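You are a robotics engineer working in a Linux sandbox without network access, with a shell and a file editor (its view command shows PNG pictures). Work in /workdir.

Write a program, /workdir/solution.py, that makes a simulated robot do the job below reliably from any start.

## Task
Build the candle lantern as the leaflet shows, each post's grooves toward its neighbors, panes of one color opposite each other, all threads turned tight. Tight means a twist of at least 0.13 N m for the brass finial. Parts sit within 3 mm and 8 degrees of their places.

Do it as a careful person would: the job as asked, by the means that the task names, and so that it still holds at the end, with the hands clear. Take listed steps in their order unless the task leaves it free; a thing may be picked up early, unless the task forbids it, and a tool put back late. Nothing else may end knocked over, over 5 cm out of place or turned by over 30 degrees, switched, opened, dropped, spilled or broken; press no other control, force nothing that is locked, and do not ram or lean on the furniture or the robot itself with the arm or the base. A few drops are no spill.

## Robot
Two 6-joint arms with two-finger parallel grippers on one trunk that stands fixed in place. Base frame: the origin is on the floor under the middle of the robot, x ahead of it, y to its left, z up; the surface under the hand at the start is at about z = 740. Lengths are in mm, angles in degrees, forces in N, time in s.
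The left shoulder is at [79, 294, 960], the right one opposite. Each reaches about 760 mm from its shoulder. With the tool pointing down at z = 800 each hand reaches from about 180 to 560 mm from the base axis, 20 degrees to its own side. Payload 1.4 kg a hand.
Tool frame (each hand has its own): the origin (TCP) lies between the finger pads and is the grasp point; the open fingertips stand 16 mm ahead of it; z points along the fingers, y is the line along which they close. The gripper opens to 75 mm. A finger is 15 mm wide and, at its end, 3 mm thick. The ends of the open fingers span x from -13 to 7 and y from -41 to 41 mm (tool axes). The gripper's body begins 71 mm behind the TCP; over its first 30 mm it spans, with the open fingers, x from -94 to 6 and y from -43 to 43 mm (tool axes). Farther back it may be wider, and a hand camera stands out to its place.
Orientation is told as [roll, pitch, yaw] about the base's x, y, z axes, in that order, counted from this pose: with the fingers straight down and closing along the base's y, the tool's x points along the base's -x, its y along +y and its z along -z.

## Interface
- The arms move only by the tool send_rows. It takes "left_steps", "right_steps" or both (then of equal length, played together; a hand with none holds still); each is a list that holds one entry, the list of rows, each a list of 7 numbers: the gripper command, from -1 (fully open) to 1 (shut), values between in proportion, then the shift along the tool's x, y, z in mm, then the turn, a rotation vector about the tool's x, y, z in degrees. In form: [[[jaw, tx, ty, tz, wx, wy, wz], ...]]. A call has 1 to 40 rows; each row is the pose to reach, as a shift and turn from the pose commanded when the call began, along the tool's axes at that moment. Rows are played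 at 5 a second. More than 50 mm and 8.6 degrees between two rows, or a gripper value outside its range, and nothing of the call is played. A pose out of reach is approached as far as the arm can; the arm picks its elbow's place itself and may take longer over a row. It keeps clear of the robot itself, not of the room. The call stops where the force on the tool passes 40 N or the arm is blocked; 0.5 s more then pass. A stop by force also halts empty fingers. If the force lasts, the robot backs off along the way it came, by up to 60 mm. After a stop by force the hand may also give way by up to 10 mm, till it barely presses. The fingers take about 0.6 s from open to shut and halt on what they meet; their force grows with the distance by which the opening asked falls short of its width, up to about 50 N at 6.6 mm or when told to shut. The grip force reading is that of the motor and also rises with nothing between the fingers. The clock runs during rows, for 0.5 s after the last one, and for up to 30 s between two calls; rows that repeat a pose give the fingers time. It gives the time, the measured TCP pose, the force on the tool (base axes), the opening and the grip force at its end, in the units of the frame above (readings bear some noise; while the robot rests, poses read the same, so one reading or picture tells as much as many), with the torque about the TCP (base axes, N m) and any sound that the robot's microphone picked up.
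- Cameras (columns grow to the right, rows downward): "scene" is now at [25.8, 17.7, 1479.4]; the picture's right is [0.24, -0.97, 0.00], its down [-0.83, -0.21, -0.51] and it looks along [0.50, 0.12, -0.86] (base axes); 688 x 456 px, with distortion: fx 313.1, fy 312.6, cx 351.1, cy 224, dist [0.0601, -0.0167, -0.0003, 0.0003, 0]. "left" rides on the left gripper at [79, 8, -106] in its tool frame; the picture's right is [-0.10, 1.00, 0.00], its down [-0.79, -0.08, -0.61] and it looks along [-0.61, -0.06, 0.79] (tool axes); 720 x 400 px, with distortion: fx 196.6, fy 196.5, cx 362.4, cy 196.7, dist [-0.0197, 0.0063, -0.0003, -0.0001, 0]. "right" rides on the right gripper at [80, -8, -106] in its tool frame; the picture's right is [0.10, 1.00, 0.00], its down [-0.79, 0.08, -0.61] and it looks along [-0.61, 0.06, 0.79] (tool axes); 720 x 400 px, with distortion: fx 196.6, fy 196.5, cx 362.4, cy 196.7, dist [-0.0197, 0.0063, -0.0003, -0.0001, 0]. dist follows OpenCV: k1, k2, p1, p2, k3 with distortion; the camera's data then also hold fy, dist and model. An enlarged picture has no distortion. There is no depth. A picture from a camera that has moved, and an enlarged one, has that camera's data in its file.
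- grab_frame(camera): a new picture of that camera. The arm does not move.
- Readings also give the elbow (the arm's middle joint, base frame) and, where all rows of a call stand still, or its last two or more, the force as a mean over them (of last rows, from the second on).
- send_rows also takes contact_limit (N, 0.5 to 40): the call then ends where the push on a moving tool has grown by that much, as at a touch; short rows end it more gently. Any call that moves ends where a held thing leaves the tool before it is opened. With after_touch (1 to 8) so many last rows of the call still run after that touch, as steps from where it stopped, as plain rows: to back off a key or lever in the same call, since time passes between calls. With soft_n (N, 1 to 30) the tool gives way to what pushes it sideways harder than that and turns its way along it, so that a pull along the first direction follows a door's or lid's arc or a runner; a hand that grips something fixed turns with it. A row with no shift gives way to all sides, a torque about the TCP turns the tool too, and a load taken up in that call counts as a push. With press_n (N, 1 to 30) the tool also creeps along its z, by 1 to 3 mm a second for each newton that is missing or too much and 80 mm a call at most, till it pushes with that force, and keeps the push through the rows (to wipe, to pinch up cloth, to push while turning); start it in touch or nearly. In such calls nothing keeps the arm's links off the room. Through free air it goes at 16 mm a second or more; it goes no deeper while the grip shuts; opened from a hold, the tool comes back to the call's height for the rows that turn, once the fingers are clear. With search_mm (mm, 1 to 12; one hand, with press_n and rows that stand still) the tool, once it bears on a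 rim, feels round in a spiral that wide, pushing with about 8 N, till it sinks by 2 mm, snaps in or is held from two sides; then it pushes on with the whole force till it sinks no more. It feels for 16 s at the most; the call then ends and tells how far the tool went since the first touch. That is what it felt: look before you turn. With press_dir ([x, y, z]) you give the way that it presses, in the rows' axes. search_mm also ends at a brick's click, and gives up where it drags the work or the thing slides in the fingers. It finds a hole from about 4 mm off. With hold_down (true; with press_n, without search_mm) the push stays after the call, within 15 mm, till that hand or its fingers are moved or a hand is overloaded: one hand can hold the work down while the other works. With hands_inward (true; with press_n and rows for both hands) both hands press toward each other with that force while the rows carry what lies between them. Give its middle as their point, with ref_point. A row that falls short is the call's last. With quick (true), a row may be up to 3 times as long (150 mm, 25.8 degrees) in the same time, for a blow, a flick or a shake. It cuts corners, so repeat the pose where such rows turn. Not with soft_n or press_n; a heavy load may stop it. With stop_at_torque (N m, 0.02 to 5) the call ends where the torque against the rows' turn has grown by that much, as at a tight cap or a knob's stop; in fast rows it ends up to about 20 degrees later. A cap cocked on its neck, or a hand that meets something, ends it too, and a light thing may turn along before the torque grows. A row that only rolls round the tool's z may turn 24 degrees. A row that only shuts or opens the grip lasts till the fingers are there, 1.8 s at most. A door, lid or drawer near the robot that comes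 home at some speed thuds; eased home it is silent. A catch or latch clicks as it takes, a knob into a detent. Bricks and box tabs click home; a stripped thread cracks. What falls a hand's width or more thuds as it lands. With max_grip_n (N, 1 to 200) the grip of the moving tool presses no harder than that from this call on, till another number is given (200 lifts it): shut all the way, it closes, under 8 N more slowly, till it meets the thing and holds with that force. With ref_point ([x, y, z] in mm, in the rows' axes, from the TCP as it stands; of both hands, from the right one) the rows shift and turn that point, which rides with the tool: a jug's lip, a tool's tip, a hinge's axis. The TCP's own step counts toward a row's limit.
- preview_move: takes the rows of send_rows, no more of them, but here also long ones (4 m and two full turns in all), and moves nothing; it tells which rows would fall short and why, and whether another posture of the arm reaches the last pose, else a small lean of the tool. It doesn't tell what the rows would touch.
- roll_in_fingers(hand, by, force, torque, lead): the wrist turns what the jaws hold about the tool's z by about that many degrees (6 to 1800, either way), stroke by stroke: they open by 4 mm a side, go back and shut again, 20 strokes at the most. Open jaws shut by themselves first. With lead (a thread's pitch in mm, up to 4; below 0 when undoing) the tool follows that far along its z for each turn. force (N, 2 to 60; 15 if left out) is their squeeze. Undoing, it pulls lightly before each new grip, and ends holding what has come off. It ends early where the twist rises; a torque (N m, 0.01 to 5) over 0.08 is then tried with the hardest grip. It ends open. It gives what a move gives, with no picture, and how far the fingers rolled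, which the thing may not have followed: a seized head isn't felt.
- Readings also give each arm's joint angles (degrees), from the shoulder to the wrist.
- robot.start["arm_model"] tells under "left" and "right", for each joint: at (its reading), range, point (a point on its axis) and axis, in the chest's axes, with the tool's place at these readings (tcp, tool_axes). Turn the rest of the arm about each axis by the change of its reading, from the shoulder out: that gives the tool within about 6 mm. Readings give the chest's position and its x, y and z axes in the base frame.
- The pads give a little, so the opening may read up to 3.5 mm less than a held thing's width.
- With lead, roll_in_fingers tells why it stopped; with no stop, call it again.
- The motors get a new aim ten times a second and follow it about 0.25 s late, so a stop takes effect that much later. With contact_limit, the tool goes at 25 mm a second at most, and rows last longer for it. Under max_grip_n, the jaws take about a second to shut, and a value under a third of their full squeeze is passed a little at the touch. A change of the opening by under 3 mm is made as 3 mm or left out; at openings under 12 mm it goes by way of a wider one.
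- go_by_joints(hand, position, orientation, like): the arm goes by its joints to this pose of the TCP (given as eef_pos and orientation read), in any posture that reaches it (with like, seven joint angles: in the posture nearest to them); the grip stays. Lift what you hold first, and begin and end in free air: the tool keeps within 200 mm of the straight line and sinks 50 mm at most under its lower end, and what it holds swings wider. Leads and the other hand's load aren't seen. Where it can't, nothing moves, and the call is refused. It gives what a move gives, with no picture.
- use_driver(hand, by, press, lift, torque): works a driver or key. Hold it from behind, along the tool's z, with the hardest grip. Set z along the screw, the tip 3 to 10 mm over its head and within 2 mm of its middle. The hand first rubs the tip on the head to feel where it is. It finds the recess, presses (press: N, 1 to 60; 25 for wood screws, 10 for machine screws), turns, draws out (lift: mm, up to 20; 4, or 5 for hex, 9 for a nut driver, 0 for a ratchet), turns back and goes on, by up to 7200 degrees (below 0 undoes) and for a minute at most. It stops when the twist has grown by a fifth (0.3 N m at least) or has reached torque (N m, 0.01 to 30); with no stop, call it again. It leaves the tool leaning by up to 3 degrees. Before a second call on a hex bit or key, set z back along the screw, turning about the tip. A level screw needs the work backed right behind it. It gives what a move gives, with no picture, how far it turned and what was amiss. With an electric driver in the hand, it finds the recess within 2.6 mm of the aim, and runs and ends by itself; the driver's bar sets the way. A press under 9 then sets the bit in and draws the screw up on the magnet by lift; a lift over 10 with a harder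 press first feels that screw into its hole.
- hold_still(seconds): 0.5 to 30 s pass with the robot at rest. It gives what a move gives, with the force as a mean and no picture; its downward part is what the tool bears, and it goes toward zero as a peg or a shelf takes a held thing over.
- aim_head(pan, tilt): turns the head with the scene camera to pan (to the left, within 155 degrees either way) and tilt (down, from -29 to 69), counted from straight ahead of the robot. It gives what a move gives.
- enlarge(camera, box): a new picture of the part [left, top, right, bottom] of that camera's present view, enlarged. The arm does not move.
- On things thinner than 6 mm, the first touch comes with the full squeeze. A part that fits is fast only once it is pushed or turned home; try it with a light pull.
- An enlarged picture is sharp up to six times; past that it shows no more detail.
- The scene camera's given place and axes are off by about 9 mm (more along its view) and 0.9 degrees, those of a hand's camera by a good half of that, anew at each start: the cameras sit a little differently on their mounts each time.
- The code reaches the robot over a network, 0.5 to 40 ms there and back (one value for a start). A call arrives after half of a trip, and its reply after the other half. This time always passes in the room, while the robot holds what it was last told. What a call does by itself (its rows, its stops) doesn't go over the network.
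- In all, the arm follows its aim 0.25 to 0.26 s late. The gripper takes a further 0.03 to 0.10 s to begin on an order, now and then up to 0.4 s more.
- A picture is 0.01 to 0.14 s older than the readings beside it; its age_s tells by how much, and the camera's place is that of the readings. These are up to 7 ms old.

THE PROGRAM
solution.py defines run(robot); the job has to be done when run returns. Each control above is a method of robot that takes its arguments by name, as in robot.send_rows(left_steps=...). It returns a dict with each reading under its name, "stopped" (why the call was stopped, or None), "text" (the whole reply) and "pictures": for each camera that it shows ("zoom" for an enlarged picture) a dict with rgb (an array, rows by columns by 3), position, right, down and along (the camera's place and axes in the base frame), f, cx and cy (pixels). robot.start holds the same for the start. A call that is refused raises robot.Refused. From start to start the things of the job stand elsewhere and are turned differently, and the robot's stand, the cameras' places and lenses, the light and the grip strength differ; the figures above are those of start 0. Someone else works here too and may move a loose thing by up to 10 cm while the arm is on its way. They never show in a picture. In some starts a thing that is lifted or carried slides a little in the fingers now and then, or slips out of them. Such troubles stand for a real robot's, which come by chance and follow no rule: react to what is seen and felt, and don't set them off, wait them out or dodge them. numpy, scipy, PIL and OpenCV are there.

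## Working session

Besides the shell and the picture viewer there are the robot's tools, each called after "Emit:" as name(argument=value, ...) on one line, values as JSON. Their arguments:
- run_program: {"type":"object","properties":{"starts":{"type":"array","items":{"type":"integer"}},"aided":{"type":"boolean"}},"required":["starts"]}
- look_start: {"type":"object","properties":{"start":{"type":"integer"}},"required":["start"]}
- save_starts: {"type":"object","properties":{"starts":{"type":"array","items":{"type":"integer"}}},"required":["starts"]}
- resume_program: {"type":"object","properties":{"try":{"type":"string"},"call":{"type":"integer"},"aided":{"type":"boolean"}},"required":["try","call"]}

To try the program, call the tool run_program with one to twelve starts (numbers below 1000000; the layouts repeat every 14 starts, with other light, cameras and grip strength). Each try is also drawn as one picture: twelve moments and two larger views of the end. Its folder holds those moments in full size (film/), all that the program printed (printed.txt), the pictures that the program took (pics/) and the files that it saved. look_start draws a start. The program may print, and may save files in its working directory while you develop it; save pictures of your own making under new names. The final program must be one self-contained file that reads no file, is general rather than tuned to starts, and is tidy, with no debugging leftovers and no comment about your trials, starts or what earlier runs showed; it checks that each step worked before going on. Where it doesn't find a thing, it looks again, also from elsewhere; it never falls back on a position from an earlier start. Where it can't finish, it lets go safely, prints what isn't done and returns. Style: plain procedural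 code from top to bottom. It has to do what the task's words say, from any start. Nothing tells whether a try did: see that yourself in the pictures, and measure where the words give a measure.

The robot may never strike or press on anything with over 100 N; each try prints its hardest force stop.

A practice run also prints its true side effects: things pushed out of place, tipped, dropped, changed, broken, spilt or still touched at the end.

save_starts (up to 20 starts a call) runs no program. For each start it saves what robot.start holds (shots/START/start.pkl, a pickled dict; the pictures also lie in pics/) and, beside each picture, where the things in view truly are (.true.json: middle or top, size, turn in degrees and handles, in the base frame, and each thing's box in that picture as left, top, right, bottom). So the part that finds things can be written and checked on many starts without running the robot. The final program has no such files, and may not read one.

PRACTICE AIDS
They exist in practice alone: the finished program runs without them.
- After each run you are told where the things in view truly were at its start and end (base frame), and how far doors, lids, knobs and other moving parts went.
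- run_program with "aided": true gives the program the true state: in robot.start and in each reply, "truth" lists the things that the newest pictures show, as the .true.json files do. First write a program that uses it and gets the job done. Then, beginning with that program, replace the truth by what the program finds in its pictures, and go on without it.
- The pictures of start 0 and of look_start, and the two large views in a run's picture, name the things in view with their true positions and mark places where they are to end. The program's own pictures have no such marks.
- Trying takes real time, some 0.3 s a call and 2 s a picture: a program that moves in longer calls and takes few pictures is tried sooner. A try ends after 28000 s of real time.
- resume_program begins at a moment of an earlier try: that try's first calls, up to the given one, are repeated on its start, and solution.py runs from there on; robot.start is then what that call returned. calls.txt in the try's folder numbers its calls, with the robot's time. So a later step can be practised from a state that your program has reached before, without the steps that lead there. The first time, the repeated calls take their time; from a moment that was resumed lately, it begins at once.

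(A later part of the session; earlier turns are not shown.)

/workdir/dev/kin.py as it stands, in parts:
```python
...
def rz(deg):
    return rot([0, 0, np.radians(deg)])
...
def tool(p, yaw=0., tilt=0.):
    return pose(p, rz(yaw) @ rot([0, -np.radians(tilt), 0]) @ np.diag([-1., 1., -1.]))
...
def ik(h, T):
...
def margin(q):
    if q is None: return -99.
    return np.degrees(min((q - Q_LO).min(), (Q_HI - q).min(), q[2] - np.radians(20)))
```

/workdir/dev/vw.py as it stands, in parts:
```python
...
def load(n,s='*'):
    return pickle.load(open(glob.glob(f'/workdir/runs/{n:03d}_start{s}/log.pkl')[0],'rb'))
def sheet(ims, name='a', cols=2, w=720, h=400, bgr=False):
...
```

```bash
cd /workdir; ls; ls dev runs
```

```text
dev
pics
runs
shots
solution.py
start0
v
dev:
cal3.pkl
cal5.pkl
e1.py
e2.py
e3.py
e4.py
e5.py
e6.py
kin.py
mot0.py
mot1.py
t1.py
t2.py
t3.py
t4.py
t5.py
vis0.py
vw.py

runs:
002_start5
003_start0
004_start5
005_start3
005_start5
006_start3
007_start3
007_start8
008_start3
009_start3
```

```bash
cd /workdir/dev; cat kin.py; echo ------; cat mot0.py; echo ------; cat mot1.py; echo ------; cat e6.py
```

```text
import numpy as np, cv2, time, pickle
from scipy.spatial.transform import Rotation

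UP = np.array([0., 0., 1.])
SIDE = {'left': 1., 'right': -1.}
Q_LO = np.radians([-148., -88., 2., -88., 2., -118.])
Q_HI = np.radians([173., 118., 175., 88., 178., 118.])

def rot(v):
    return cv2.Rodrigues(np.asarray(v, float).reshape(3))[0]
def rotvec(R):
    return Rotation.from_matrix(R).as_rotvec()
def rz(deg):
    return rot([0, 0, np.radians(deg)])
def pose(p, R=None):
    T = np.eye(4); T[:3, 3] = p
    if R is not None: T[:3, :3] = R
    return T
def inv(T):
    return pose(-T[:3, :3].T @ T[:3, 3], T[:3, :3].T)
def tool(p, yaw=0., tilt=0.):
    return pose(p, rz(yaw) @ rot([0, -np.radians(tilt), 0]) @ np.diag([-1., 1., -1.]))
def read_pose(r, h):
    return pose(r[h + '_eef_pos'], Rotation.from_euler('xyz', r[h + '_orientation'], degrees=True).as_matrix() @ np.diag([-1., 1., -1.]))
def read_q(r, h):
    return np.radians(np.delete(np.array(r[h + '_joint angles'], float), 2))

def chain(h, q):
    s = SIDE[h]; a = -s * q[0]
    u = np.array([np.cos(a), np.sin(a), 0.]); v = np.array([-np.sin(a), np.cos(a), 0.])
    d = lambda f: np.sin(f) * u + np.cos(f) * UP
    p1 = np.array([60., 300. * s, 960.]); p2 = p1 + 20 * u
    p3 = p2 + 264 * d(q[1]); f = q[1] + q[2]
    p4 = p3 + 245 * d(f) + 60 * d(f - np.pi / 2); f += q[3]
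    w = p4 + 74 * d(f); n = d(f - np.pi / 2)
    R = rot(s * n * (q[4] - np.pi / 2)) @ np.column_stack([-n, v, d(f)])
    a5 = s * n; a6 = -s * R[:, 2]
    R = rot(a6 * q[5]) @ R
    T = pose(w + 44 * R[:, 0] + 166.6 * R[:, 2], R)
    return T, np.array([p1, p2, p3, p4, w, w]), np.array([-s * UP, v, v, v, a5, a6])
def fk(h, q):
    return chain(h, q)[0]
def ik(h, T):
    s = SIDE[h]; x, z = T[:3, 0], T[:3, 2]
    w = T[:3, 3] - 44 * x - 166.6 * z - [60., 300. * s, 960.]
    a = np.arctan2(w[1], w[0])
    u = np.array([np.cos(a), np.sin(a), 0.]); v = np.array([-np.sin(a), np.cos(a), 0.])
    f = np.arctan2(z @ u, z[2]) % (2 * np.pi)
    if f > 1.6 * np.pi: f -= 2 * np.pi
    q5 = np.pi / 2 + s * np.arcsin(np.clip(z @ v, -1, 1))
    r, e = w @ u - 20 - 74 * np.sin(f), w[2] - 74 * np.cos(f)
    L = np.hypot(245, 60); c = (r * r + e * e - 264 ** 2 - L * L) / (2 * 264 * L)
    if abs(c) > 1: return None
    b = np.arccos(c)
    q2 = np.arctan2(r, e) - np.arctan2(L * np.sin(b), 264 + L * c)
    q3 = b + np.arctan2(60, 245)
    n = np.sin(f - np.pi / 2) * u + np.cos(f - np.pi / 2) * UP
    q6 = -s * np.arctan2(np.cross(-n, x) @ z, -n @ x)
    return np.array([-s * a, q2, q3, f - q2 - q3, q5, q6])
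def margin(q):
    if q is None: return -99.
    return np.degrees(min((q - Q_LO).min(), (Q_HI - q).min(), q[2] - np.radians(20)))
------

class S: pass
LOG = []
def call(name, **k):
    r = getattr(S.robot, name)(**k)
    if 'clock' in r: S.r = r
    return r
def here(h): return read_pose(S.r, h)
def rows_to(h, poses, jaw):
    A = inv(here(h)); out = []
    for T in poses:
        D = A @ T
        out.append([jaw, *D[:3, 3], *np.degrees(rotvec(D[:3, :3]))])
    return out
def goto(h, T, jaw=None, joint=True, step=40., turn=7.5, **k):
    if jaw is not None: S.jaw[h] = jaw
    A = here(h); q0 = ik(h, A); q1 = ik(h, T)
    if margin(q1) < 0:
        print('unreachable', h, T[:3, 3]); return None
    if joint:
        P = [fk(h, q0 + (q1 - q0) * t) for t in np.linspace(0, 1, 21)]
        n = max(max(np.linalg.norm(a[:3, 3] - b[:3, 3]) / step, np.degrees(np.linalg.norm(rotvec(a[:3, :3].T @ b[:3, :3]))) / turn) for a, b in zip(P, P[1:])) * 20
        n = int(np.ceil(max(n, 1)))
        P = [fk(h, q0 + (q1 - q0) * t) for t in np.arange(1, n + 1) / n]
    else:
        w = rotvec(T[:3, :3] @ A[:3, :3].T); d = T[:3, 3] - A[:3, 3]
        n = int(np.ceil(max(np.linalg.norm(d) / step, np.degrees(np.linalg.norm(w)) / turn, 1)))
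        P = [pose(A[:3, 3] + d * t, rot(w * t) @ A[:3, :3]) for t in np.arange(1, n + 1) / n]
    for i in range(0, len(P), 40):
        r = call('send_rows', **{h + '_steps': [rows_to(h, P[i:i + 40], S.jaw[h])]}, **k)
        if r['stopped']: print('STOP', r['stopped']); break
    return r
def grip(h, jaw, n=1, **k):
    S.jaw[h] = jaw
    return call('send_rows', **{h + '_steps': [[[jaw, 0, 0, 0, 0, 0, 0]] * n]}, **k)
def shot(cam, box=None, tag=''):
    r = call('grab_frame', camera=cam) if box is None else call('enlarge', camera=cam, box=[float(b) for b in box])
    p = dict(r['pictures'][cam if box is None else 'zoom']); p['cam'] = cam; p['tag'] = tag; p['box'] = box
    p['r'] = {k: v for k, v in S.r.items() if k not in ('pictures', 'text')}
    if 'truth' in r: p['truth'] = r['truth']
    LOG.append(p)
    return p
def proj(p, X):
    d = np.atleast_2d(X) - p['position']
    c = d @ np.column_stack([p['right'], p['down'], p['along']])
    return c[:, :2] / c[:, 2:] * p['f'] + [p['cx'], p['cy']]
def zoom_at(cam, X, half, tag=''):
    p = shot(cam, tag=tag)
    u = proj(p, X)[0]; H, W = p['rgb'].shape[:2]
    hw = max(half * p['f'] / np.linalg.norm(np.array(X) - p['position']), W / 12); hh = hw * H / W
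    u = np.clip(u, [hw, hh], [W - hw, H - hh])
    return shot(cam, [u[0] - hw, u[1] - hh, u[0] + hw, u[1] + hh], tag)
def begin(robot):
    S.robot = robot; S.r = robot.start; S.jaw = {'left': -1., 'right': -1.}
def dump():
    pickle.dump(LOG, open('log.pkl', 'wb'))
def truth(name):
    t = S.robot.start['truth']
    t = t['things'] if isinstance(t, dict) else t
    return [x for x in t if name in x['name']]
------

CAL = {}
def true_of(h, Tr):
    c = CAL[h]; return pose(c[6:9]) @ fk(h, ik(h, Tr) + np.radians(c[:6]))
def read_of(h, T):
    c = CAL[h]; q = ik(h, pose(-c[6:9]) @ T)
    return None if q is None else fk(h, q - np.radians(c[:6]))
def at(h): return true_of(h, here(h))
def go(h, T, **k): return goto(h, read_of(h, T), **k)
def line(h, T, step=10., turn=7.5, jaw=None, **k):
    if jaw is not None: S.jaw[h] = jaw
    A = at(h); w = rotvec(T[:3, :3] @ A[:3, :3].T); d = T[:3, 3] - A[:3, 3]
    n = int(np.ceil(max(np.linalg.norm(d) / step, np.degrees(np.linalg.norm(w)) / turn, 1)))
    P = [read_of(h, pose(A[:3, 3] + d * t, rot(w * t) @ A[:3, :3])) for t in np.arange(1, n + 1) / n]
    r = call('send_rows', **{h + '_steps': [rows_to(h, P, S.jaw[h])]}, **k)
    if r['stopped']: print('STOP', r['stopped'])
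    return r
def settle(h, T, n=4, tol=.35):
    for i in range(n):
        e = np.linalg.norm(at(h)[:3, 3] - T[:3, 3])
        if e < tol: break
        line(h, T)
    return e
def jaw_for(w): return 1 - 2 * w / 75.
def rep(h, tag, name=None):
    r = S.r; A = at(h)
    extra = [l for l in r['text'].split('\n') if not l.startswith(('left_', 'right_', 'clock', 'chest', 'head', 'left j', 'right j'))]
    t = [(x['centre'], x['yaw'], x['tilt']) for x in r.get('truth', []) if name and name in x['name']]
    print('%-10s t%.0f' % (tag, r['clock']), A[:3, 3].round(1), 'F', r[h + '_force'], 'M', r[h + '_ft_torque'], 'w', r[h + '_grip_width'], r[h + '_finger_force'], extra, t)
def tr(name, near=None):
    r = call('grab_frame', camera='scene')
    t = [x for x in r['truth'] if name in x['name']]
    if near is not None: t = sorted(t, key=lambda x: np.linalg.norm(np.subtract(x['centre'][:2], near[:2])))[:1]
    print('   truth', name, [(x['centre'], x['yaw'], x['tilt']) for x in t])
    return t
------
def run(robot):
    begin(robot); np.set_printoptions(suppress=True)
    CAL['left'] = np.array([-0.56, 0.16, -0.27, 1.04, -1.13, -1.87, .79, .36, -3.49]); CAL['right'] = np.array([-.24, .3, .24, -.51, -.21, -.26, -2.06, .7, 2.26])
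    h = 'left'
    go('right', tool([300, -250, 1000], 60, 30))
    d = rz(11)[:, 0]; e = rz(11)[:, 1]; c = np.array([534.5, 420.3, 0])
    for k, (p, y, t) in enumerate(((c + [-60, -20, 990], 60, 10), (c + [-30, 60, 960], -70, 10), (c - d * 130 + [0, 0, 950], 10, 20))):
        go(h, tool(p, y, t)); shot(h, [200, 0, 520, 178], 'rack')
    go(h, tool([250, 560, 1000], 40, 20)); zoom_at('scene', c + [0, 0, 790], 170, 'rack')
    P = c - d * 102
    go(h, tool(P + [0, 0, 900], 11, 50), jaw=1); line(h, tool(P - 15 * d + [0, 0, 756], 11, 50), step=20); rep(h, 'low')
    line(h, tool(P + 15 * d + [0, 0, 756], 11, 50), step=2, contact_limit=14); rep(h, 'push'); tr('pane')
    line(h, tool(P - 20 * d + [0, 0, 756], 11, 50)); line(h, tool(P - 20 * d + [0, 0, 950], 11, 50), step=20)
    h = 'right'; P = np.array([522, -117, 0]); d = np.array([1., 0, 0])
    go(h, tool(P - 30 * d + [0, 0, 950], 0, 50), jaw=1); line(h, tool(P - 30 * d + [0, 0, 756], 0, 50), step=20); rep(h, 'low')
    line(h, tool(P + 3 * d + [0, 0, 756], 0, 50), step=2, contact_limit=14); rep(h, 'push'); tr('grooved')
    line(h, tool(P - 30 * d + [0, 0, 756], 0, 50)); line(h, tool(P - 30 * d + [0, 0, 950], 0, 50), step=20)
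    dump()
```

```bash
cd /workdir/dev; cat vis0.py; echo -----; cat vw.py
```

```text
from kin import *

def picture(p):
    """Pinhole picture with its pose and the log-colour image that edges are read from."""
    rgb = p['rgb']; f = p['f']; fy = p.get('fy', f)
    K = np.array([[f, 0, p['cx']], [0, f, p['cy']], [0, 0, 1.]])
    if p.get('dist') is not None:
        K0 = K.copy(); K0[1, 1] = fy
        rgb = cv2.undistort(rgb, K0, np.asarray(p['dist'], float), None, K)
    R = np.column_stack([p['right'], p['down'], p['along']])
    U, _, V = np.linalg.svd(R)
    log = cv2.GaussianBlur(rgb.astype(np.float32), (0, 0), 0.7)
    return dict(rgb=rgb, log=log, f=f, c=np.array([p['cx'], p['cy']]), T=pose(p['position'], U @ V))
def apply(T, P):
    return np.asarray(P) @ T[:3, :3].T + T[:3, 3]
def pix(pic, C):
    return C[..., :2] / np.maximum(C[..., 2:], 1.) * pic['f'] + pic['c']
def loop(xy, z):
    return [((*a, z), (*b, z)) for a, b in zip(xy, xy[1:] + xy[:1])]
def rect(x, y, a, b):
    return [(x - a, y - b), (x + a, y - b), (x + a, y + b), (x - a, y + b)]
def slab(xy, z0, z1):
    return loop(xy, z0) + loop(xy, z1) + [((*a, z0), (*a, z1)) for a in xy]
CORNERS = [(1, 1), (-1, 1), (-1, -1), (1, -1)]
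G = dict(H=18., pocket=10.8, rodr=2.5, recess=26., top=159., R=50., win=38., hole=3.5, gw=3., gd=5., bore=3., hl=100., hw=28., hh=12.)
def models(G):
    M = {}
    R = G['R']; H = G['H']
    M['base'] = dict(lines=slab(rect(0, 0, 70, 70), 0, H) + sum([loop(rect(R * a, R * b, G['pocket'], G['pocket']), H) for a, b in CORNERS], []),
                     rings=[(0, 0, H, G['recess'])] + [(R * a, R * b, G['top'], 1.7) for a, b in CORNERS], tubes=[(R * a, R * b, H, G['top'] - 2, G['rodr']) for a, b in CORNERS],
                     boxes=[((-70, -70, 0), (70, 70, H))])
    w = G['win']
    M['frame'] = dict(lines=slab(rect(0, 0, 70, 70), 0, 10) + slab(rect(0, 0, w, w), 0, 10), rings=[(R * a, R * b, 10, G['hole']) for a, b in CORNERS], tubes=[],
                      boxes=[((-70, -70, 0), (70, -w, 10)), ((-70, w, 0), (70, 70, 10)), ((-70, -70, 0), (-w, 70, 10)), ((w, -70, 0), (70, 70, 10))])
    g, d = G['gw'], 10 - G['gd']
    o = [(-10, -10), (10, -10), (10, -g), (d, -g), (d, g), (10, g), (10, 10), (g, 10), (g, d), (-g, d), (-g, 10), (-10, 10)]
    M['post'] = dict(lines=loop(o, 124) + loop(o, 0) + [((*a, 0), (*a, 124)) for a in o if 10 in np.abs(a)], rings=[(0, 0, 124, G['bore'])], tubes=[],
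                     boxes=[((-10, -10, 0), (d, d, 124)), ((-10, -10, 0), (10, -g, 124)), ((-10, -10, 0), (-g, 10, 124)), ((g, g, 0), (10, 10, 124))])
    M['holder'] = dict(lines=slab(rect(0, 0, G['hl'], G['hw']), 0, G['hh']), rings=[], tubes=[], boxes=[((-100, -28, 0), (100, 28, 12))])
    return M
def outline(m, eye, step):
    """Points and tangents along the edges and silhouettes of a model, seen from eye (model frame)."""
    P, D = [], []
    lines = list(m['lines'])
    for x, y, z0, z1, r in m['tubes']:
        a = np.arctan2(eye[1] - y, eye[0] - x); b = np.arccos(min(r / np.hypot(eye[0] - x, eye[1] - y), 1))
        for t in (a - b, a + b):
            lines.append(((x + r * np.cos(t), y + r * np.sin(t), z0), (x + r * np.cos(t), y + r * np.sin(t), z1)))
    for a, b in lines:
        a, b = np.array(a, float), np.array(b, float); L = np.linalg.norm(b - a); n = max(int(L / step), 1) if np.isscalar(step) else None
        P.append(a + (b - a) * (np.arange(n)[:, None] + .5) / n); D.append(np.tile((b - a) / L, (n, 1)))
    for x, y, z, r in m['rings']:
        t = np.linspace(0, 2 * np.pi, max(int(6.3 * r / step), 10), endpoint=False)
        P.append(np.column_stack([x + r * np.cos(t), y + r * np.sin(t), z + 0 * t])); D.append(np.column_stack([-np.sin(t), np.cos(t), 0 * t]))
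    return np.vstack(P), np.vstack(D)
def hidden(m, eye, P, eps=.3):
    d = P - eye; d[np.abs(d) < 1e-9] = 1e-9
    hit = np.zeros(len(P), bool)
    for lo, hi in m['boxes']:
        a, b = (np.add(lo, eps) - eye) / d, (np.subtract(hi, eps) - eye) / d
        t0, t1 = np.minimum(a, b).max(1), np.maximum(a, b).min(1)
        hit |= (t0 < t1) & (t0 < 1) & (t1 > 0)
    for x, y, z0, z1, r in m['tubes']:
        e = eye[:2] - (x, y); A = (d[:, :2] ** 2).sum(1); B = d[:, :2] @ e; disc = B * B - A * (e @ e - (r - eps) ** 2)
        s = np.sqrt(np.maximum(disc, 0)); a, b = (z0 + eps - eye[2]) / d[:, 2], (z1 - eps - eye[2]) / d[:, 2]
        t0, t1 = np.maximum((-B - s) / A, np.minimum(a, b)), np.minimum((-B + s) / A, np.maximum(a, b))
        hit |= (disc > 0) & (t0 < t1) & (t0 < 1) & (t1 > 0)
    return hit
def visible(pic, cam, things, k, step):
    m, T = things[k]
    P, D = outline(m, apply(inv(T), cam[:3, 3]), step)
    A = inv(cam) @ T; C = apply(A, P); u = pix(pic, C); H, W = pic['rgb'].shape[:2]
    ok = (C[:, 2] > 20) & (u[:, 0] > 3) & (u[:, 0] < W - 4) & (u[:, 1] > 3) & (u[:, 1] < H - 4)
    for m2, T2 in things:
        ok &= ~hidden(m2, apply(inv(T2), cam[:3, 3]), apply(inv(T2) @ T, P))
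    t = pix(pic, apply(A, P + .1 * D)) - u; t /= np.linalg.norm(t, axis=1, keepdims=True) + 1e-12
    return P, u, t[:, ::-1] * [-1, 1], ok
def profiles(pic, u, n, reach):
    """Edge strength along the normals, -reach..reach pixels."""
    d = np.arange(-reach - 1, reach + 2, dtype=np.float32); t = n[:, ::-1] * [1, -1]; acc = 0
    for s in (-2, -1, 0, 1, 2):
        g = ((u + s * t)[:, None] + d[None, :, None] * n[:, None]).astype(np.float32)
        acc = acc + cv2.remap(pic['log'], g[..., 0], g[..., 1], cv2.INTER_LINEAR, borderMode=cv2.BORDER_REPLICATE)
    level = cv2.blur(acc.mean(2), (9, 1), borderType=cv2.BORDER_REPLICATE)[:, 1:-1] / 5 + 25
    return np.linalg.norm(acc[:, 2:] - acc[:, :-2], axis=2) / 10, level
def match(pic, u, n, sigma, floor=.012):
    reach = int(np.ceil(2.5 * sigma)) + 1
    s, level = profiles(pic, u, n, reach); d = np.arange(-reach + 1, reach)
    mid = s[:, 1:-1]; peak = (mid >= s[:, :-2]) & (mid > s[:, 2:]); mid = mid / level[:, 1:-1]; peak &= mid > floor
    score = peak * np.sqrt(np.minimum(mid, .15)) * np.exp(-.5 * (d / sigma) ** 2)
    j = score.argmax(1); i = np.arange(len(u))
    a, b, c = s[i, j], s[i, j + 1], s[i, j + 2]
    return d[j] + .5 * (a - c) / np.minimum(a - 2 * b + c, -1e-6), (score[i, j] > 0) * np.minimum(mid[i, j] / .06, 1)
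def draw(pic, cam, things, step=1., scale=1):
    im = cv2.resize(pic['rgb'], None, fx=scale, fy=scale, interpolation=cv2.INTER_CUBIC)
    for k in range(len(things)):
        P, u, n, ok = visible(pic, cam, things, k, step)
        for x, y in np.round((u[ok] + .5) * scale - .5).astype(int): im[y, x] = (0, 255, 255) 
    return im
def nudge(T, x, about):
    R = rot(x[3:6])
    return pose(R @ (T[:3, 3] - about) + about + x[:3], R @ T[:3, :3])
def coarse(pic, cam, things, reach, step, rolls=(0,)):
    lg = np.log(pic['log'] + 25); gx = cv2.Sobel(lg, -1, 1, 0) / 8; gy = cv2.Sobel(lg, -1, 0, 1) / 8
    maps = []
    for k in range(8):
        a = k * np.pi / 8; al = np.linalg.norm(gx * np.cos(a) + gy * np.sin(a), axis=2); ac = np.linalg.norm(-gx * np.sin(a) + gy * np.cos(a), axis=2)
        m = np.clip(al - 1.5 * ac, 0, .08); m = cv2.GaussianBlur(cv2.dilate(m, np.ones((3, 3))), (0, 0), 1.)
        maps.append(np.pad(m, reach + 1))
    best = (-1,)
    for roll in rolls:
        c2 = cam @ pose([0, 0, 0], rz(roll)); acc = 0; U = []
        for k in range(len(things)):
            P, u, n, ok = visible(pic, c2, things, k, step)
            b = np.round(np.arctan2(n[:, 1], n[:, 0]) / np.pi * 8).astype(int) % 8
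            for (x, y), j in zip(np.round(u[ok]).astype(int), b[ok]):
                acc = acc + maps[j][y + 1:y + 2 * reach + 2, x + 1:x + 2 * reach + 2]
            U.append(u[ok])
        U = np.vstack(U)
        if len(U) < 10: continue
        y, x = np.unravel_index(acc.argmax(), acc.shape)
        if acc.max() / len(U) > best[0]: best = (acc.max() / len(U), c2, U.mean(0), np.array([x - reach, y - reach]))
    _, c2, u, s = best
    a = np.append((u - pic['c']) / pic['f'], 1); b = np.append((u + s - pic['c']) / pic['f'], 1)
    w = np.cross(b, a); w = w / (np.linalg.norm(w) + 1e-12) * np.arctan2(np.linalg.norm(w), a @ b)
    return c2 @ pose([0, 0, 0], rot(w))
def fit(pics, state, x0, prior, sigmas, step=2., verbose=False):
    """state(x) -> (camera poses, [(model, pose)]). Gauss-Newton on edge distances."""
    x = np.array(x0, float); prior = np.asarray(prior, float); x0 = x.copy()
    for sg in sigmas:
        cams, things = state(x); obs = []
        for i, pic in enumerate(pics):
            for k in range(len(things)):
                P, u, n, ok = visible(pic, cams[i], things, k, step)
                if ok.sum() < 3: continue
                d, w = match(pic, u[ok], n[ok], sg)
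                obs.append((i, k, ok, P[ok], u[ok] + d[:, None] * n[ok], n[ok], w))
        eyes = [[apply(inv(T), c[:3, 3]) for m, T in things] for c in cams]
        shape = [id(m) for m, T in things]
        def res(x):
            cams, th = state(x); out = []
            for i, k, ok, P, v, n, w in obs:
                if id(th[k][0]) != shape[k]:
                    P = outline_like(th[k][0], things[k][0], eyes[i][k], step)[ok]
                out.append(((pix(pics[i], apply(inv(cams[i]) @ th[k][1], P)) - v) * n).sum(1))
            return np.concatenate(out)
        w0 = np.concatenate([o[-1] for o in obs]); r = res(x)
        J = np.column_stack([(res(x + e * prior * 1e-3) - r) * 1e3 for e in np.eye(len(x))])
        z = np.zeros(len(x))
        for it in range(4):
            e = r + J @ z; w = w0 / (1 + (e / (.5 * sg)) ** 2) / max(.5 * sg, 1.) ** 2 / 4
            Hs = J.T @ (w[:, None] * J) + np.eye(len(x))
            z = -np.linalg.solve(Hs, J.T @ (w * r) + (x - x0) / prior)
        x = x + z * prior; e = r + J @ z
        if verbose: print(sg, len(e), 'inl', np.mean((np.abs(e) < 1) & (w0 > 0)).round(2), 'med', np.median(np.abs(e)).round(2))
    return x, np.mean((np.abs(e) < 1) & (w0 > 0)), np.sqrt(np.diag(np.linalg.inv(Hs))) * prior
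def outline_like(m, m0, eye, step):
    P = []
    def ls(m):
        lines = list(m['lines'])
        for x, y, z0, z1, r in m['tubes']:
            a = np.arctan2(eye[1] - y, eye[0] - x); b = np.arccos(min(r / np.hypot(eye[0] - x, eye[1] - y), 1))
            for t in (a - b, a + b):
                lines.append(((x + r * np.cos(t), y + r * np.sin(t), z0), (x + r * np.cos(t), y + r * np.sin(t), z1)))
        return np.array(lines, float).reshape(-1, 2, 3)
    for (a, b), (a0, b0) in zip(ls(m), ls(m0)):
        n = max(int(np.linalg.norm(b0 - a0) / step), 1)
        P.append(a + (b - a) * (np.arange(n)[:, None] + .5) / n)
    for (x, y, z, r), r0 in zip(m['rings'], m0['rings']):
        t = np.linspace(0, 2 * np.pi, max(int(6.3 * r0[3] / step), 10), endpoint=False)
        P.append(np.column_stack([x + r * np.cos(t), y + r * np.sin(t), z + 0 * t]))
    return np.vstack(P)
-----
import cv2, numpy as np, pickle, glob
def load(n,s='*'):
    return pickle.load(open(glob.glob(f'/workdir/runs/{n:03d}_start{s}/log.pkl')[0],'rb'))
def sheet(ims, name='a', cols=2, w=720, h=400, bgr=False):
    out=[]
    for im in ims:
        if isinstance(im,dict): im=im['rgb']
        if im.ndim==2: im=np.dstack([im]*3)
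        s=min(w/im.shape[1],h/im.shape[0])
        if s!=1: im=cv2.resize(im,None,fx=s,fy=s,interpolation=cv2.INTER_AREA)
        c=np.zeros((h,w,3),np.uint8); c[:im.shape[0],:im.shape[1]]=im[:h,:w]; out.append(c if bgr else c[:,:,::-1])
    while len(out)%cols: out.append(np.zeros((h,w,3),np.uint8))
    cv2.imwrite(f'/workdir/v/{name}.png',np.vstack([np.hstack(out[i:i+cols]) for i in range(0,len(out),cols)]))
```

```bash
cd /workdir; python -c "
import sys; sys.path.insert(0,'dev')
from vw import *
import pickle
ims=[pickle.load(open(f'shots/{i}/start.pkl','rb'))['pictures']['scene'] for i in range(14)]
sheet(ims[:6],'a',cols=2,w=688,h=456); sheet(ims[6:],'b',cols=2,w=688,h=456)
"; ls shots/0 shots/0/pics; cat shots/0/pics/000_scene.true.json | head -c 1800
```

```text
shots/0:
pics
start.pkl

shots/0/pics:
000_left.json
000_left.png
000_left.true.json
000_right.json
000_right.png
000_right.true.json
000_scene.json
000_scene.png
000_scene.true.json
{"time_s": 0.0, "things": [{"name": "lantern base", "centre": [500.0, 213.0, 820.0], "size": [140.0, 140.0, 159.0], "yaw": -87.0, "tilt": 0, "foot_top_z": [740.0, 899.0], "box": [292, 156, 353, 231]}, {"name": "grooved post", "centre": [552.0, 37.0, 814.0], "size": [20.0, 20.0, 124.0], "yaw": -85.0, "tilt": 0, "foot_top_z": [752.0, 876.0], "box": [386, 168, 399, 204]}, {"name": "grooved post", "centre": [556.0, -13.0, 814.0], "size": [20.0, 20.0, 124.0], "yaw": -85.0, "tilt": 0, "foot_top_z": [752.0, 876.0], "box": [404, 171, 419, 206]}, {"name": "grooved post", "centre": [561.0, -62.0, 814.0], "size": [20.0, 20.0, 124.0], "yaw": -85.0, "tilt": 0, "foot_top_z": [752.0, 876.0], "box": [421, 173, 439, 209]}, {"name": "grooved post", "centre": [565.0, -112.0, 814.0], "size": [20.0, 20.0, 124.0], "yaw": -85.0, "tilt": 0, "foot_top_z":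 [752.0, 876.0], "box": [443, 175, 461, 211]}, {"name": "candle cup", "centre": [603.0, 373.0, 749.0], "size": [50.0, 50.0, 18.0], "yaw": -162.0, "tilt": 0, "foot_top_z": [740.0, 758.0]}, {"name": "pillar candle", "centre": [349.0, 234.0, 774.0], "size": [40.0, 40.0, 69.0], "yaw": 71.0, "tilt": 0, "foot_top_z": [740.0, 809.0], "box": [287, 232, 308, 258]}, {"name": "pink pane", "centre": [370.0, 373.0, 808.0], "size": [89.0, 5.0, 119.0], "yaw": -53.0, "tilt": 2, "foot_top_z": [748.0, 867.0], "box": [218, 204, 267, 235]}, {"name": "teal pane", "centre": [442.0, 427.0, 808.0], "size": [89.0, 5.0, 119.0], "yaw": -53.0, "tilt": 2, "foot_top_z": [748.0, 867.0], "box": [212, 174, 256, 194]}, {"name": "pink pane", "centre": [410.0, 403.0, 808.0], "size": [89.0, 5.0, 119.0], "yaw": -53.0, "tilt": 2, "foot_top_z": [748.0, 867.0], "box": [214, 184, 256, 211]}, {"name": "teal pane", "centre": [482.0, 456.0, 808.0], "size": [89.0, 5.0, 119.0], "yaw": -53.0
```

View /workdir/v/a.png

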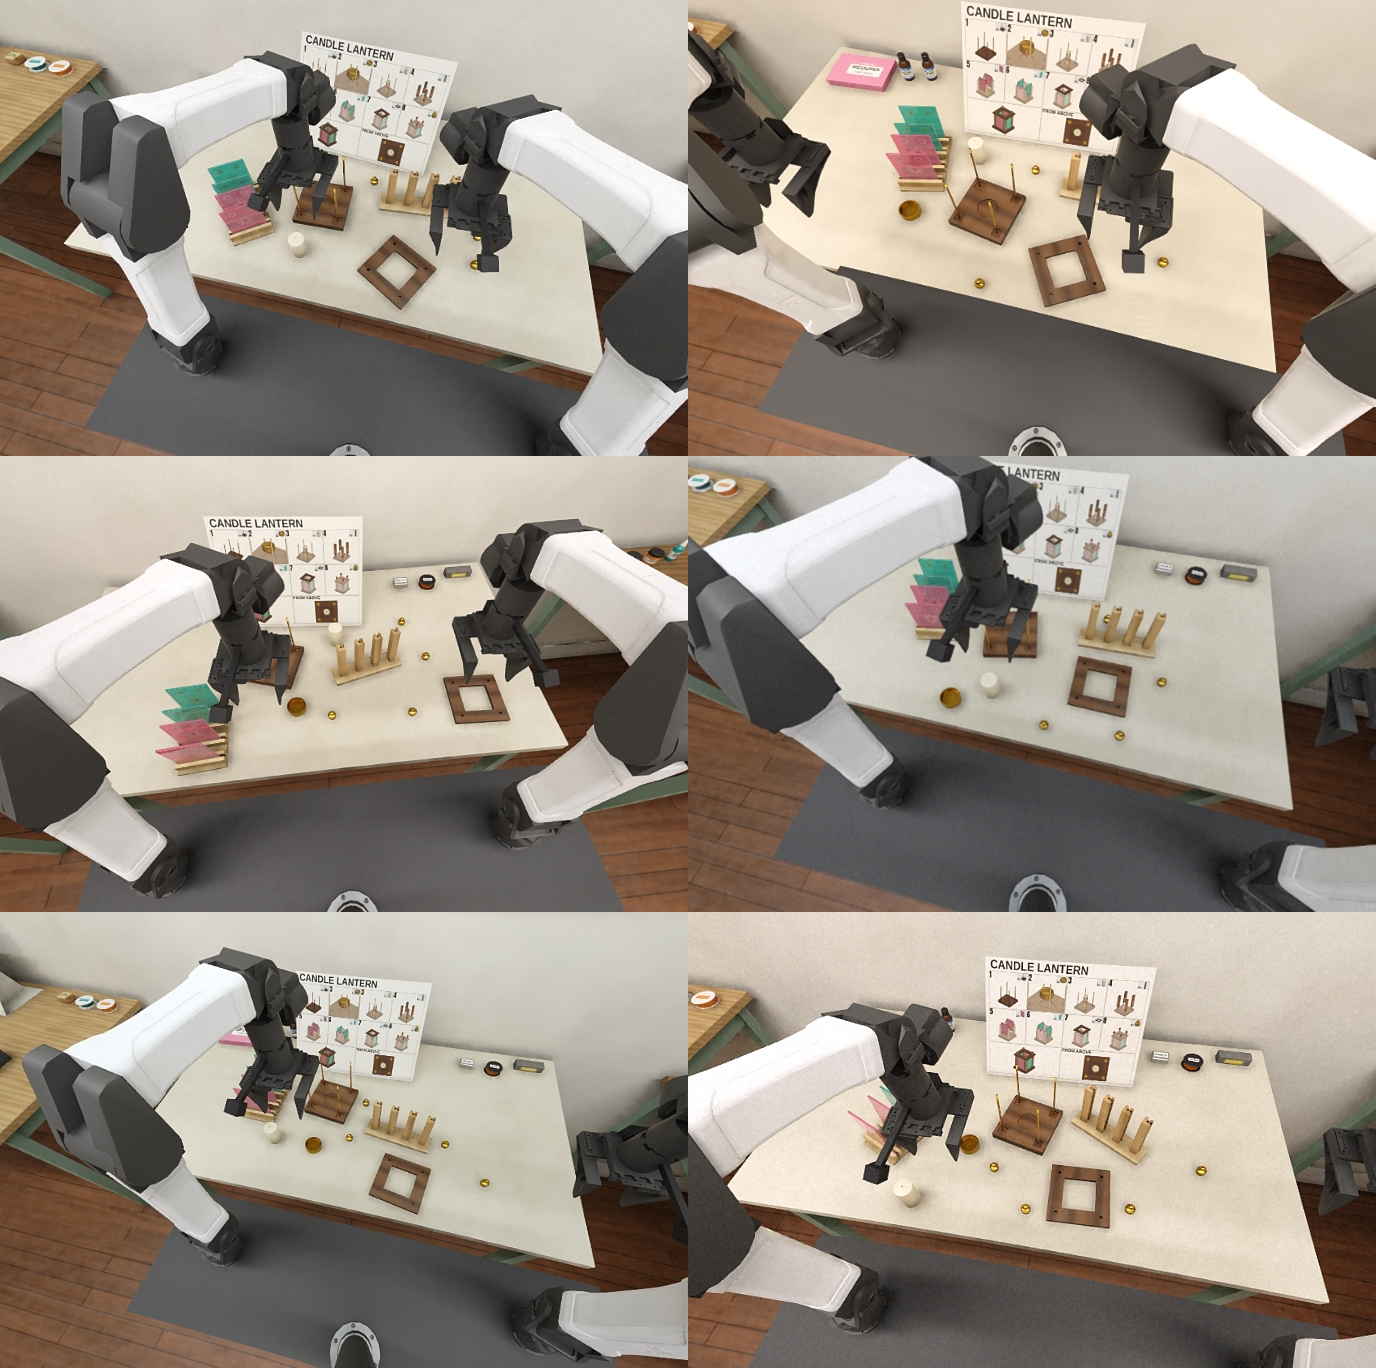

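View /workdir/v/b.png

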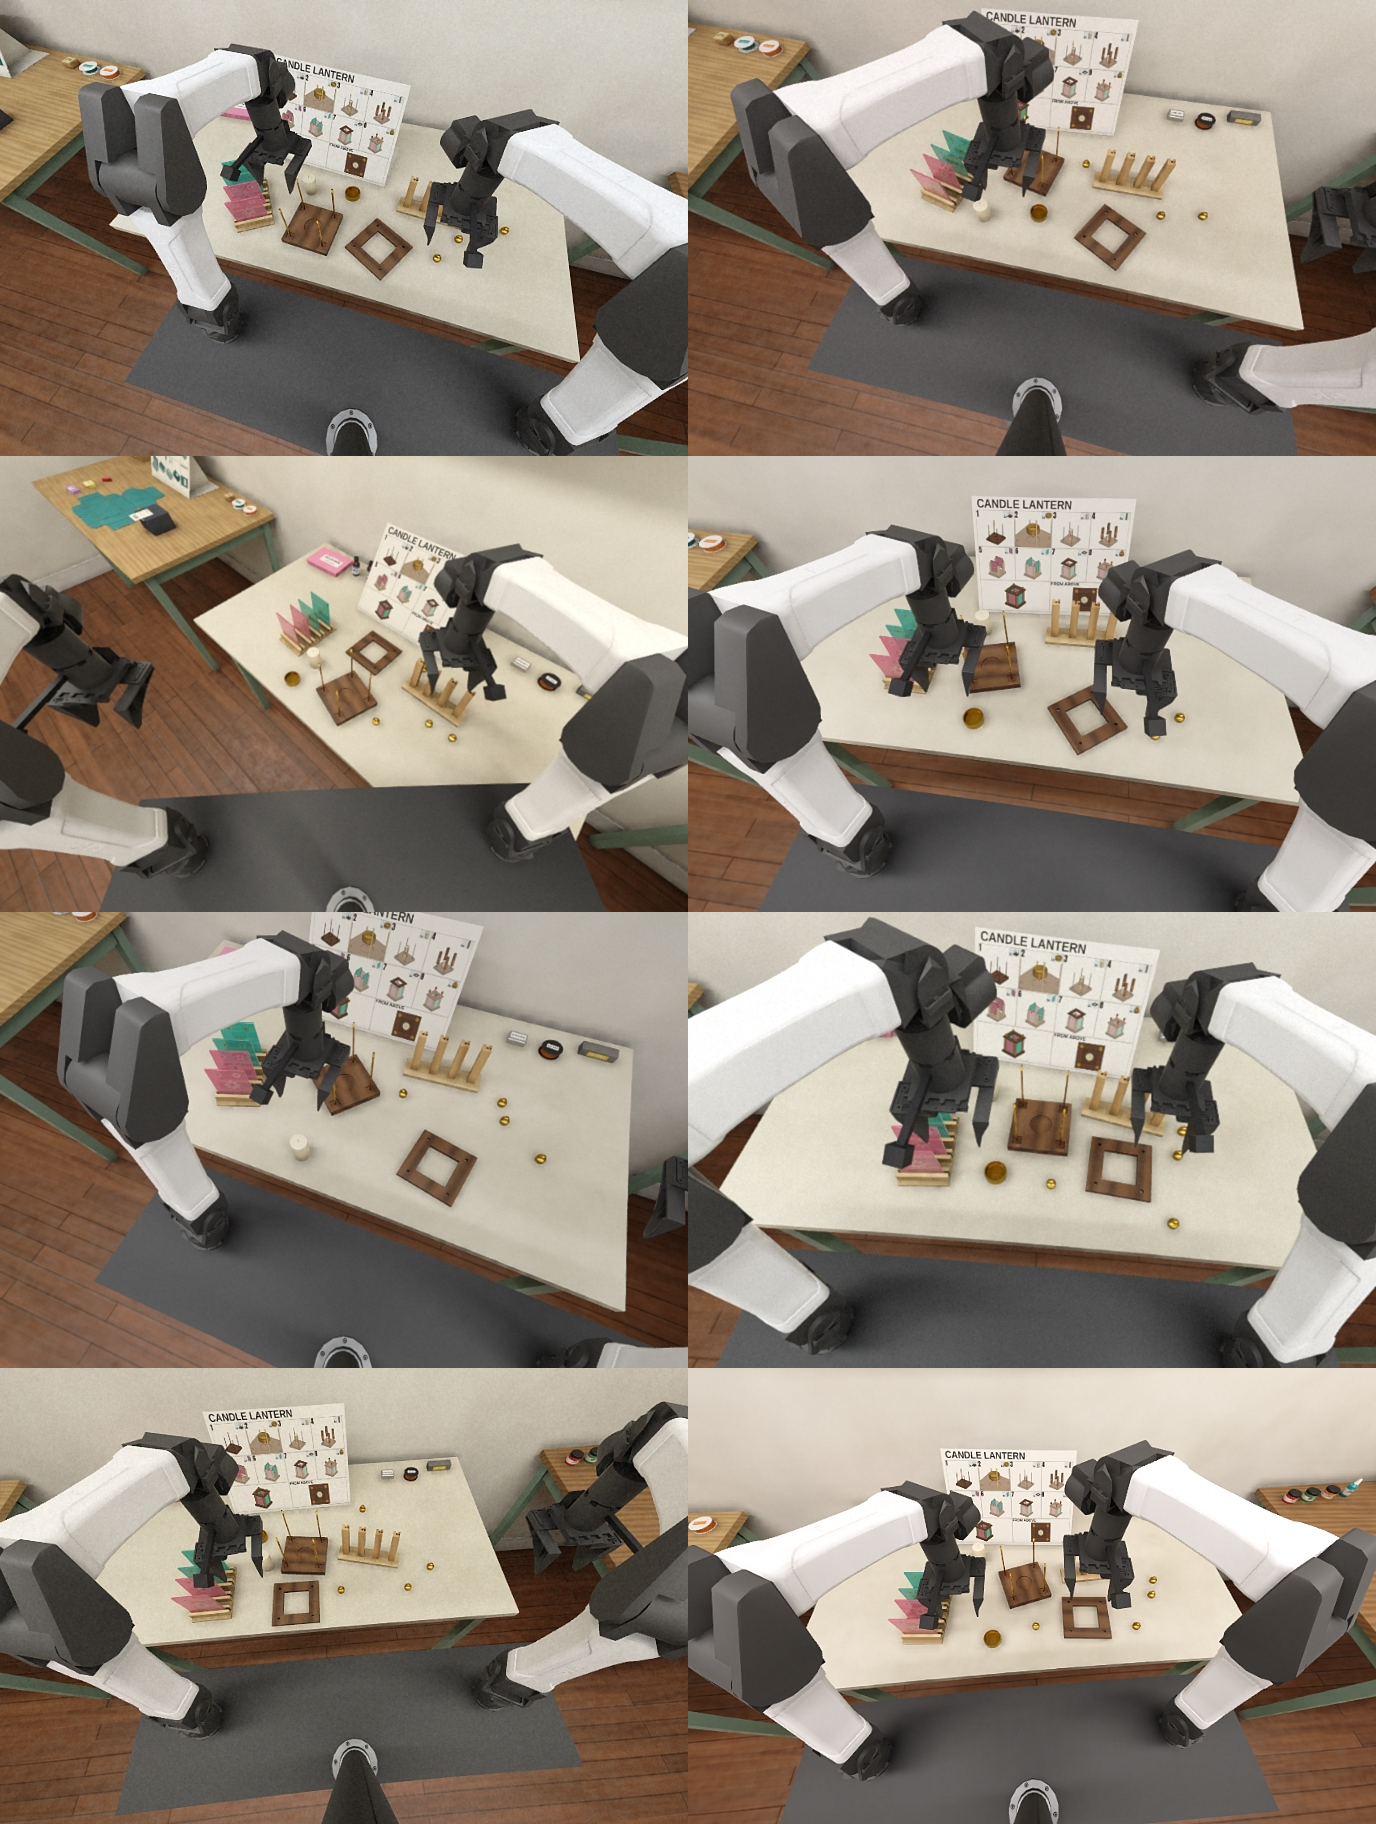

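```bash
cd /workdir/dev; sed -i 's/(c + \[-30, 60, 960\], -70, 10)/(c + [-80, 60, 950], -50, 20)/' e6.py; python - <<'E'
exec(open('kin.py').read())
c=np.array([534.5,420.3,0]); d=rz(11)[:,0]; P=c-d*102
for p,y,t in ((c + [-60, -20, 990], 60, 10), (c + [-80, 60, 950], -50, 20), (c - d * 130 + [0, 0, 950], 10, 20),([250,560,1000],40,20),(P+[0,0,900],11,50),(P+[0,0,756],11,50)):
    print(margin(ik('left',tool(p,y,t))))
E
cat kin.py mot0.py mot1.py e6.py > ../solution.py
```

```text
3.032801683701038
12.138997473463196
38.12486954108579
27.165072348514908
38.610544082028696
29.836690357680947
```

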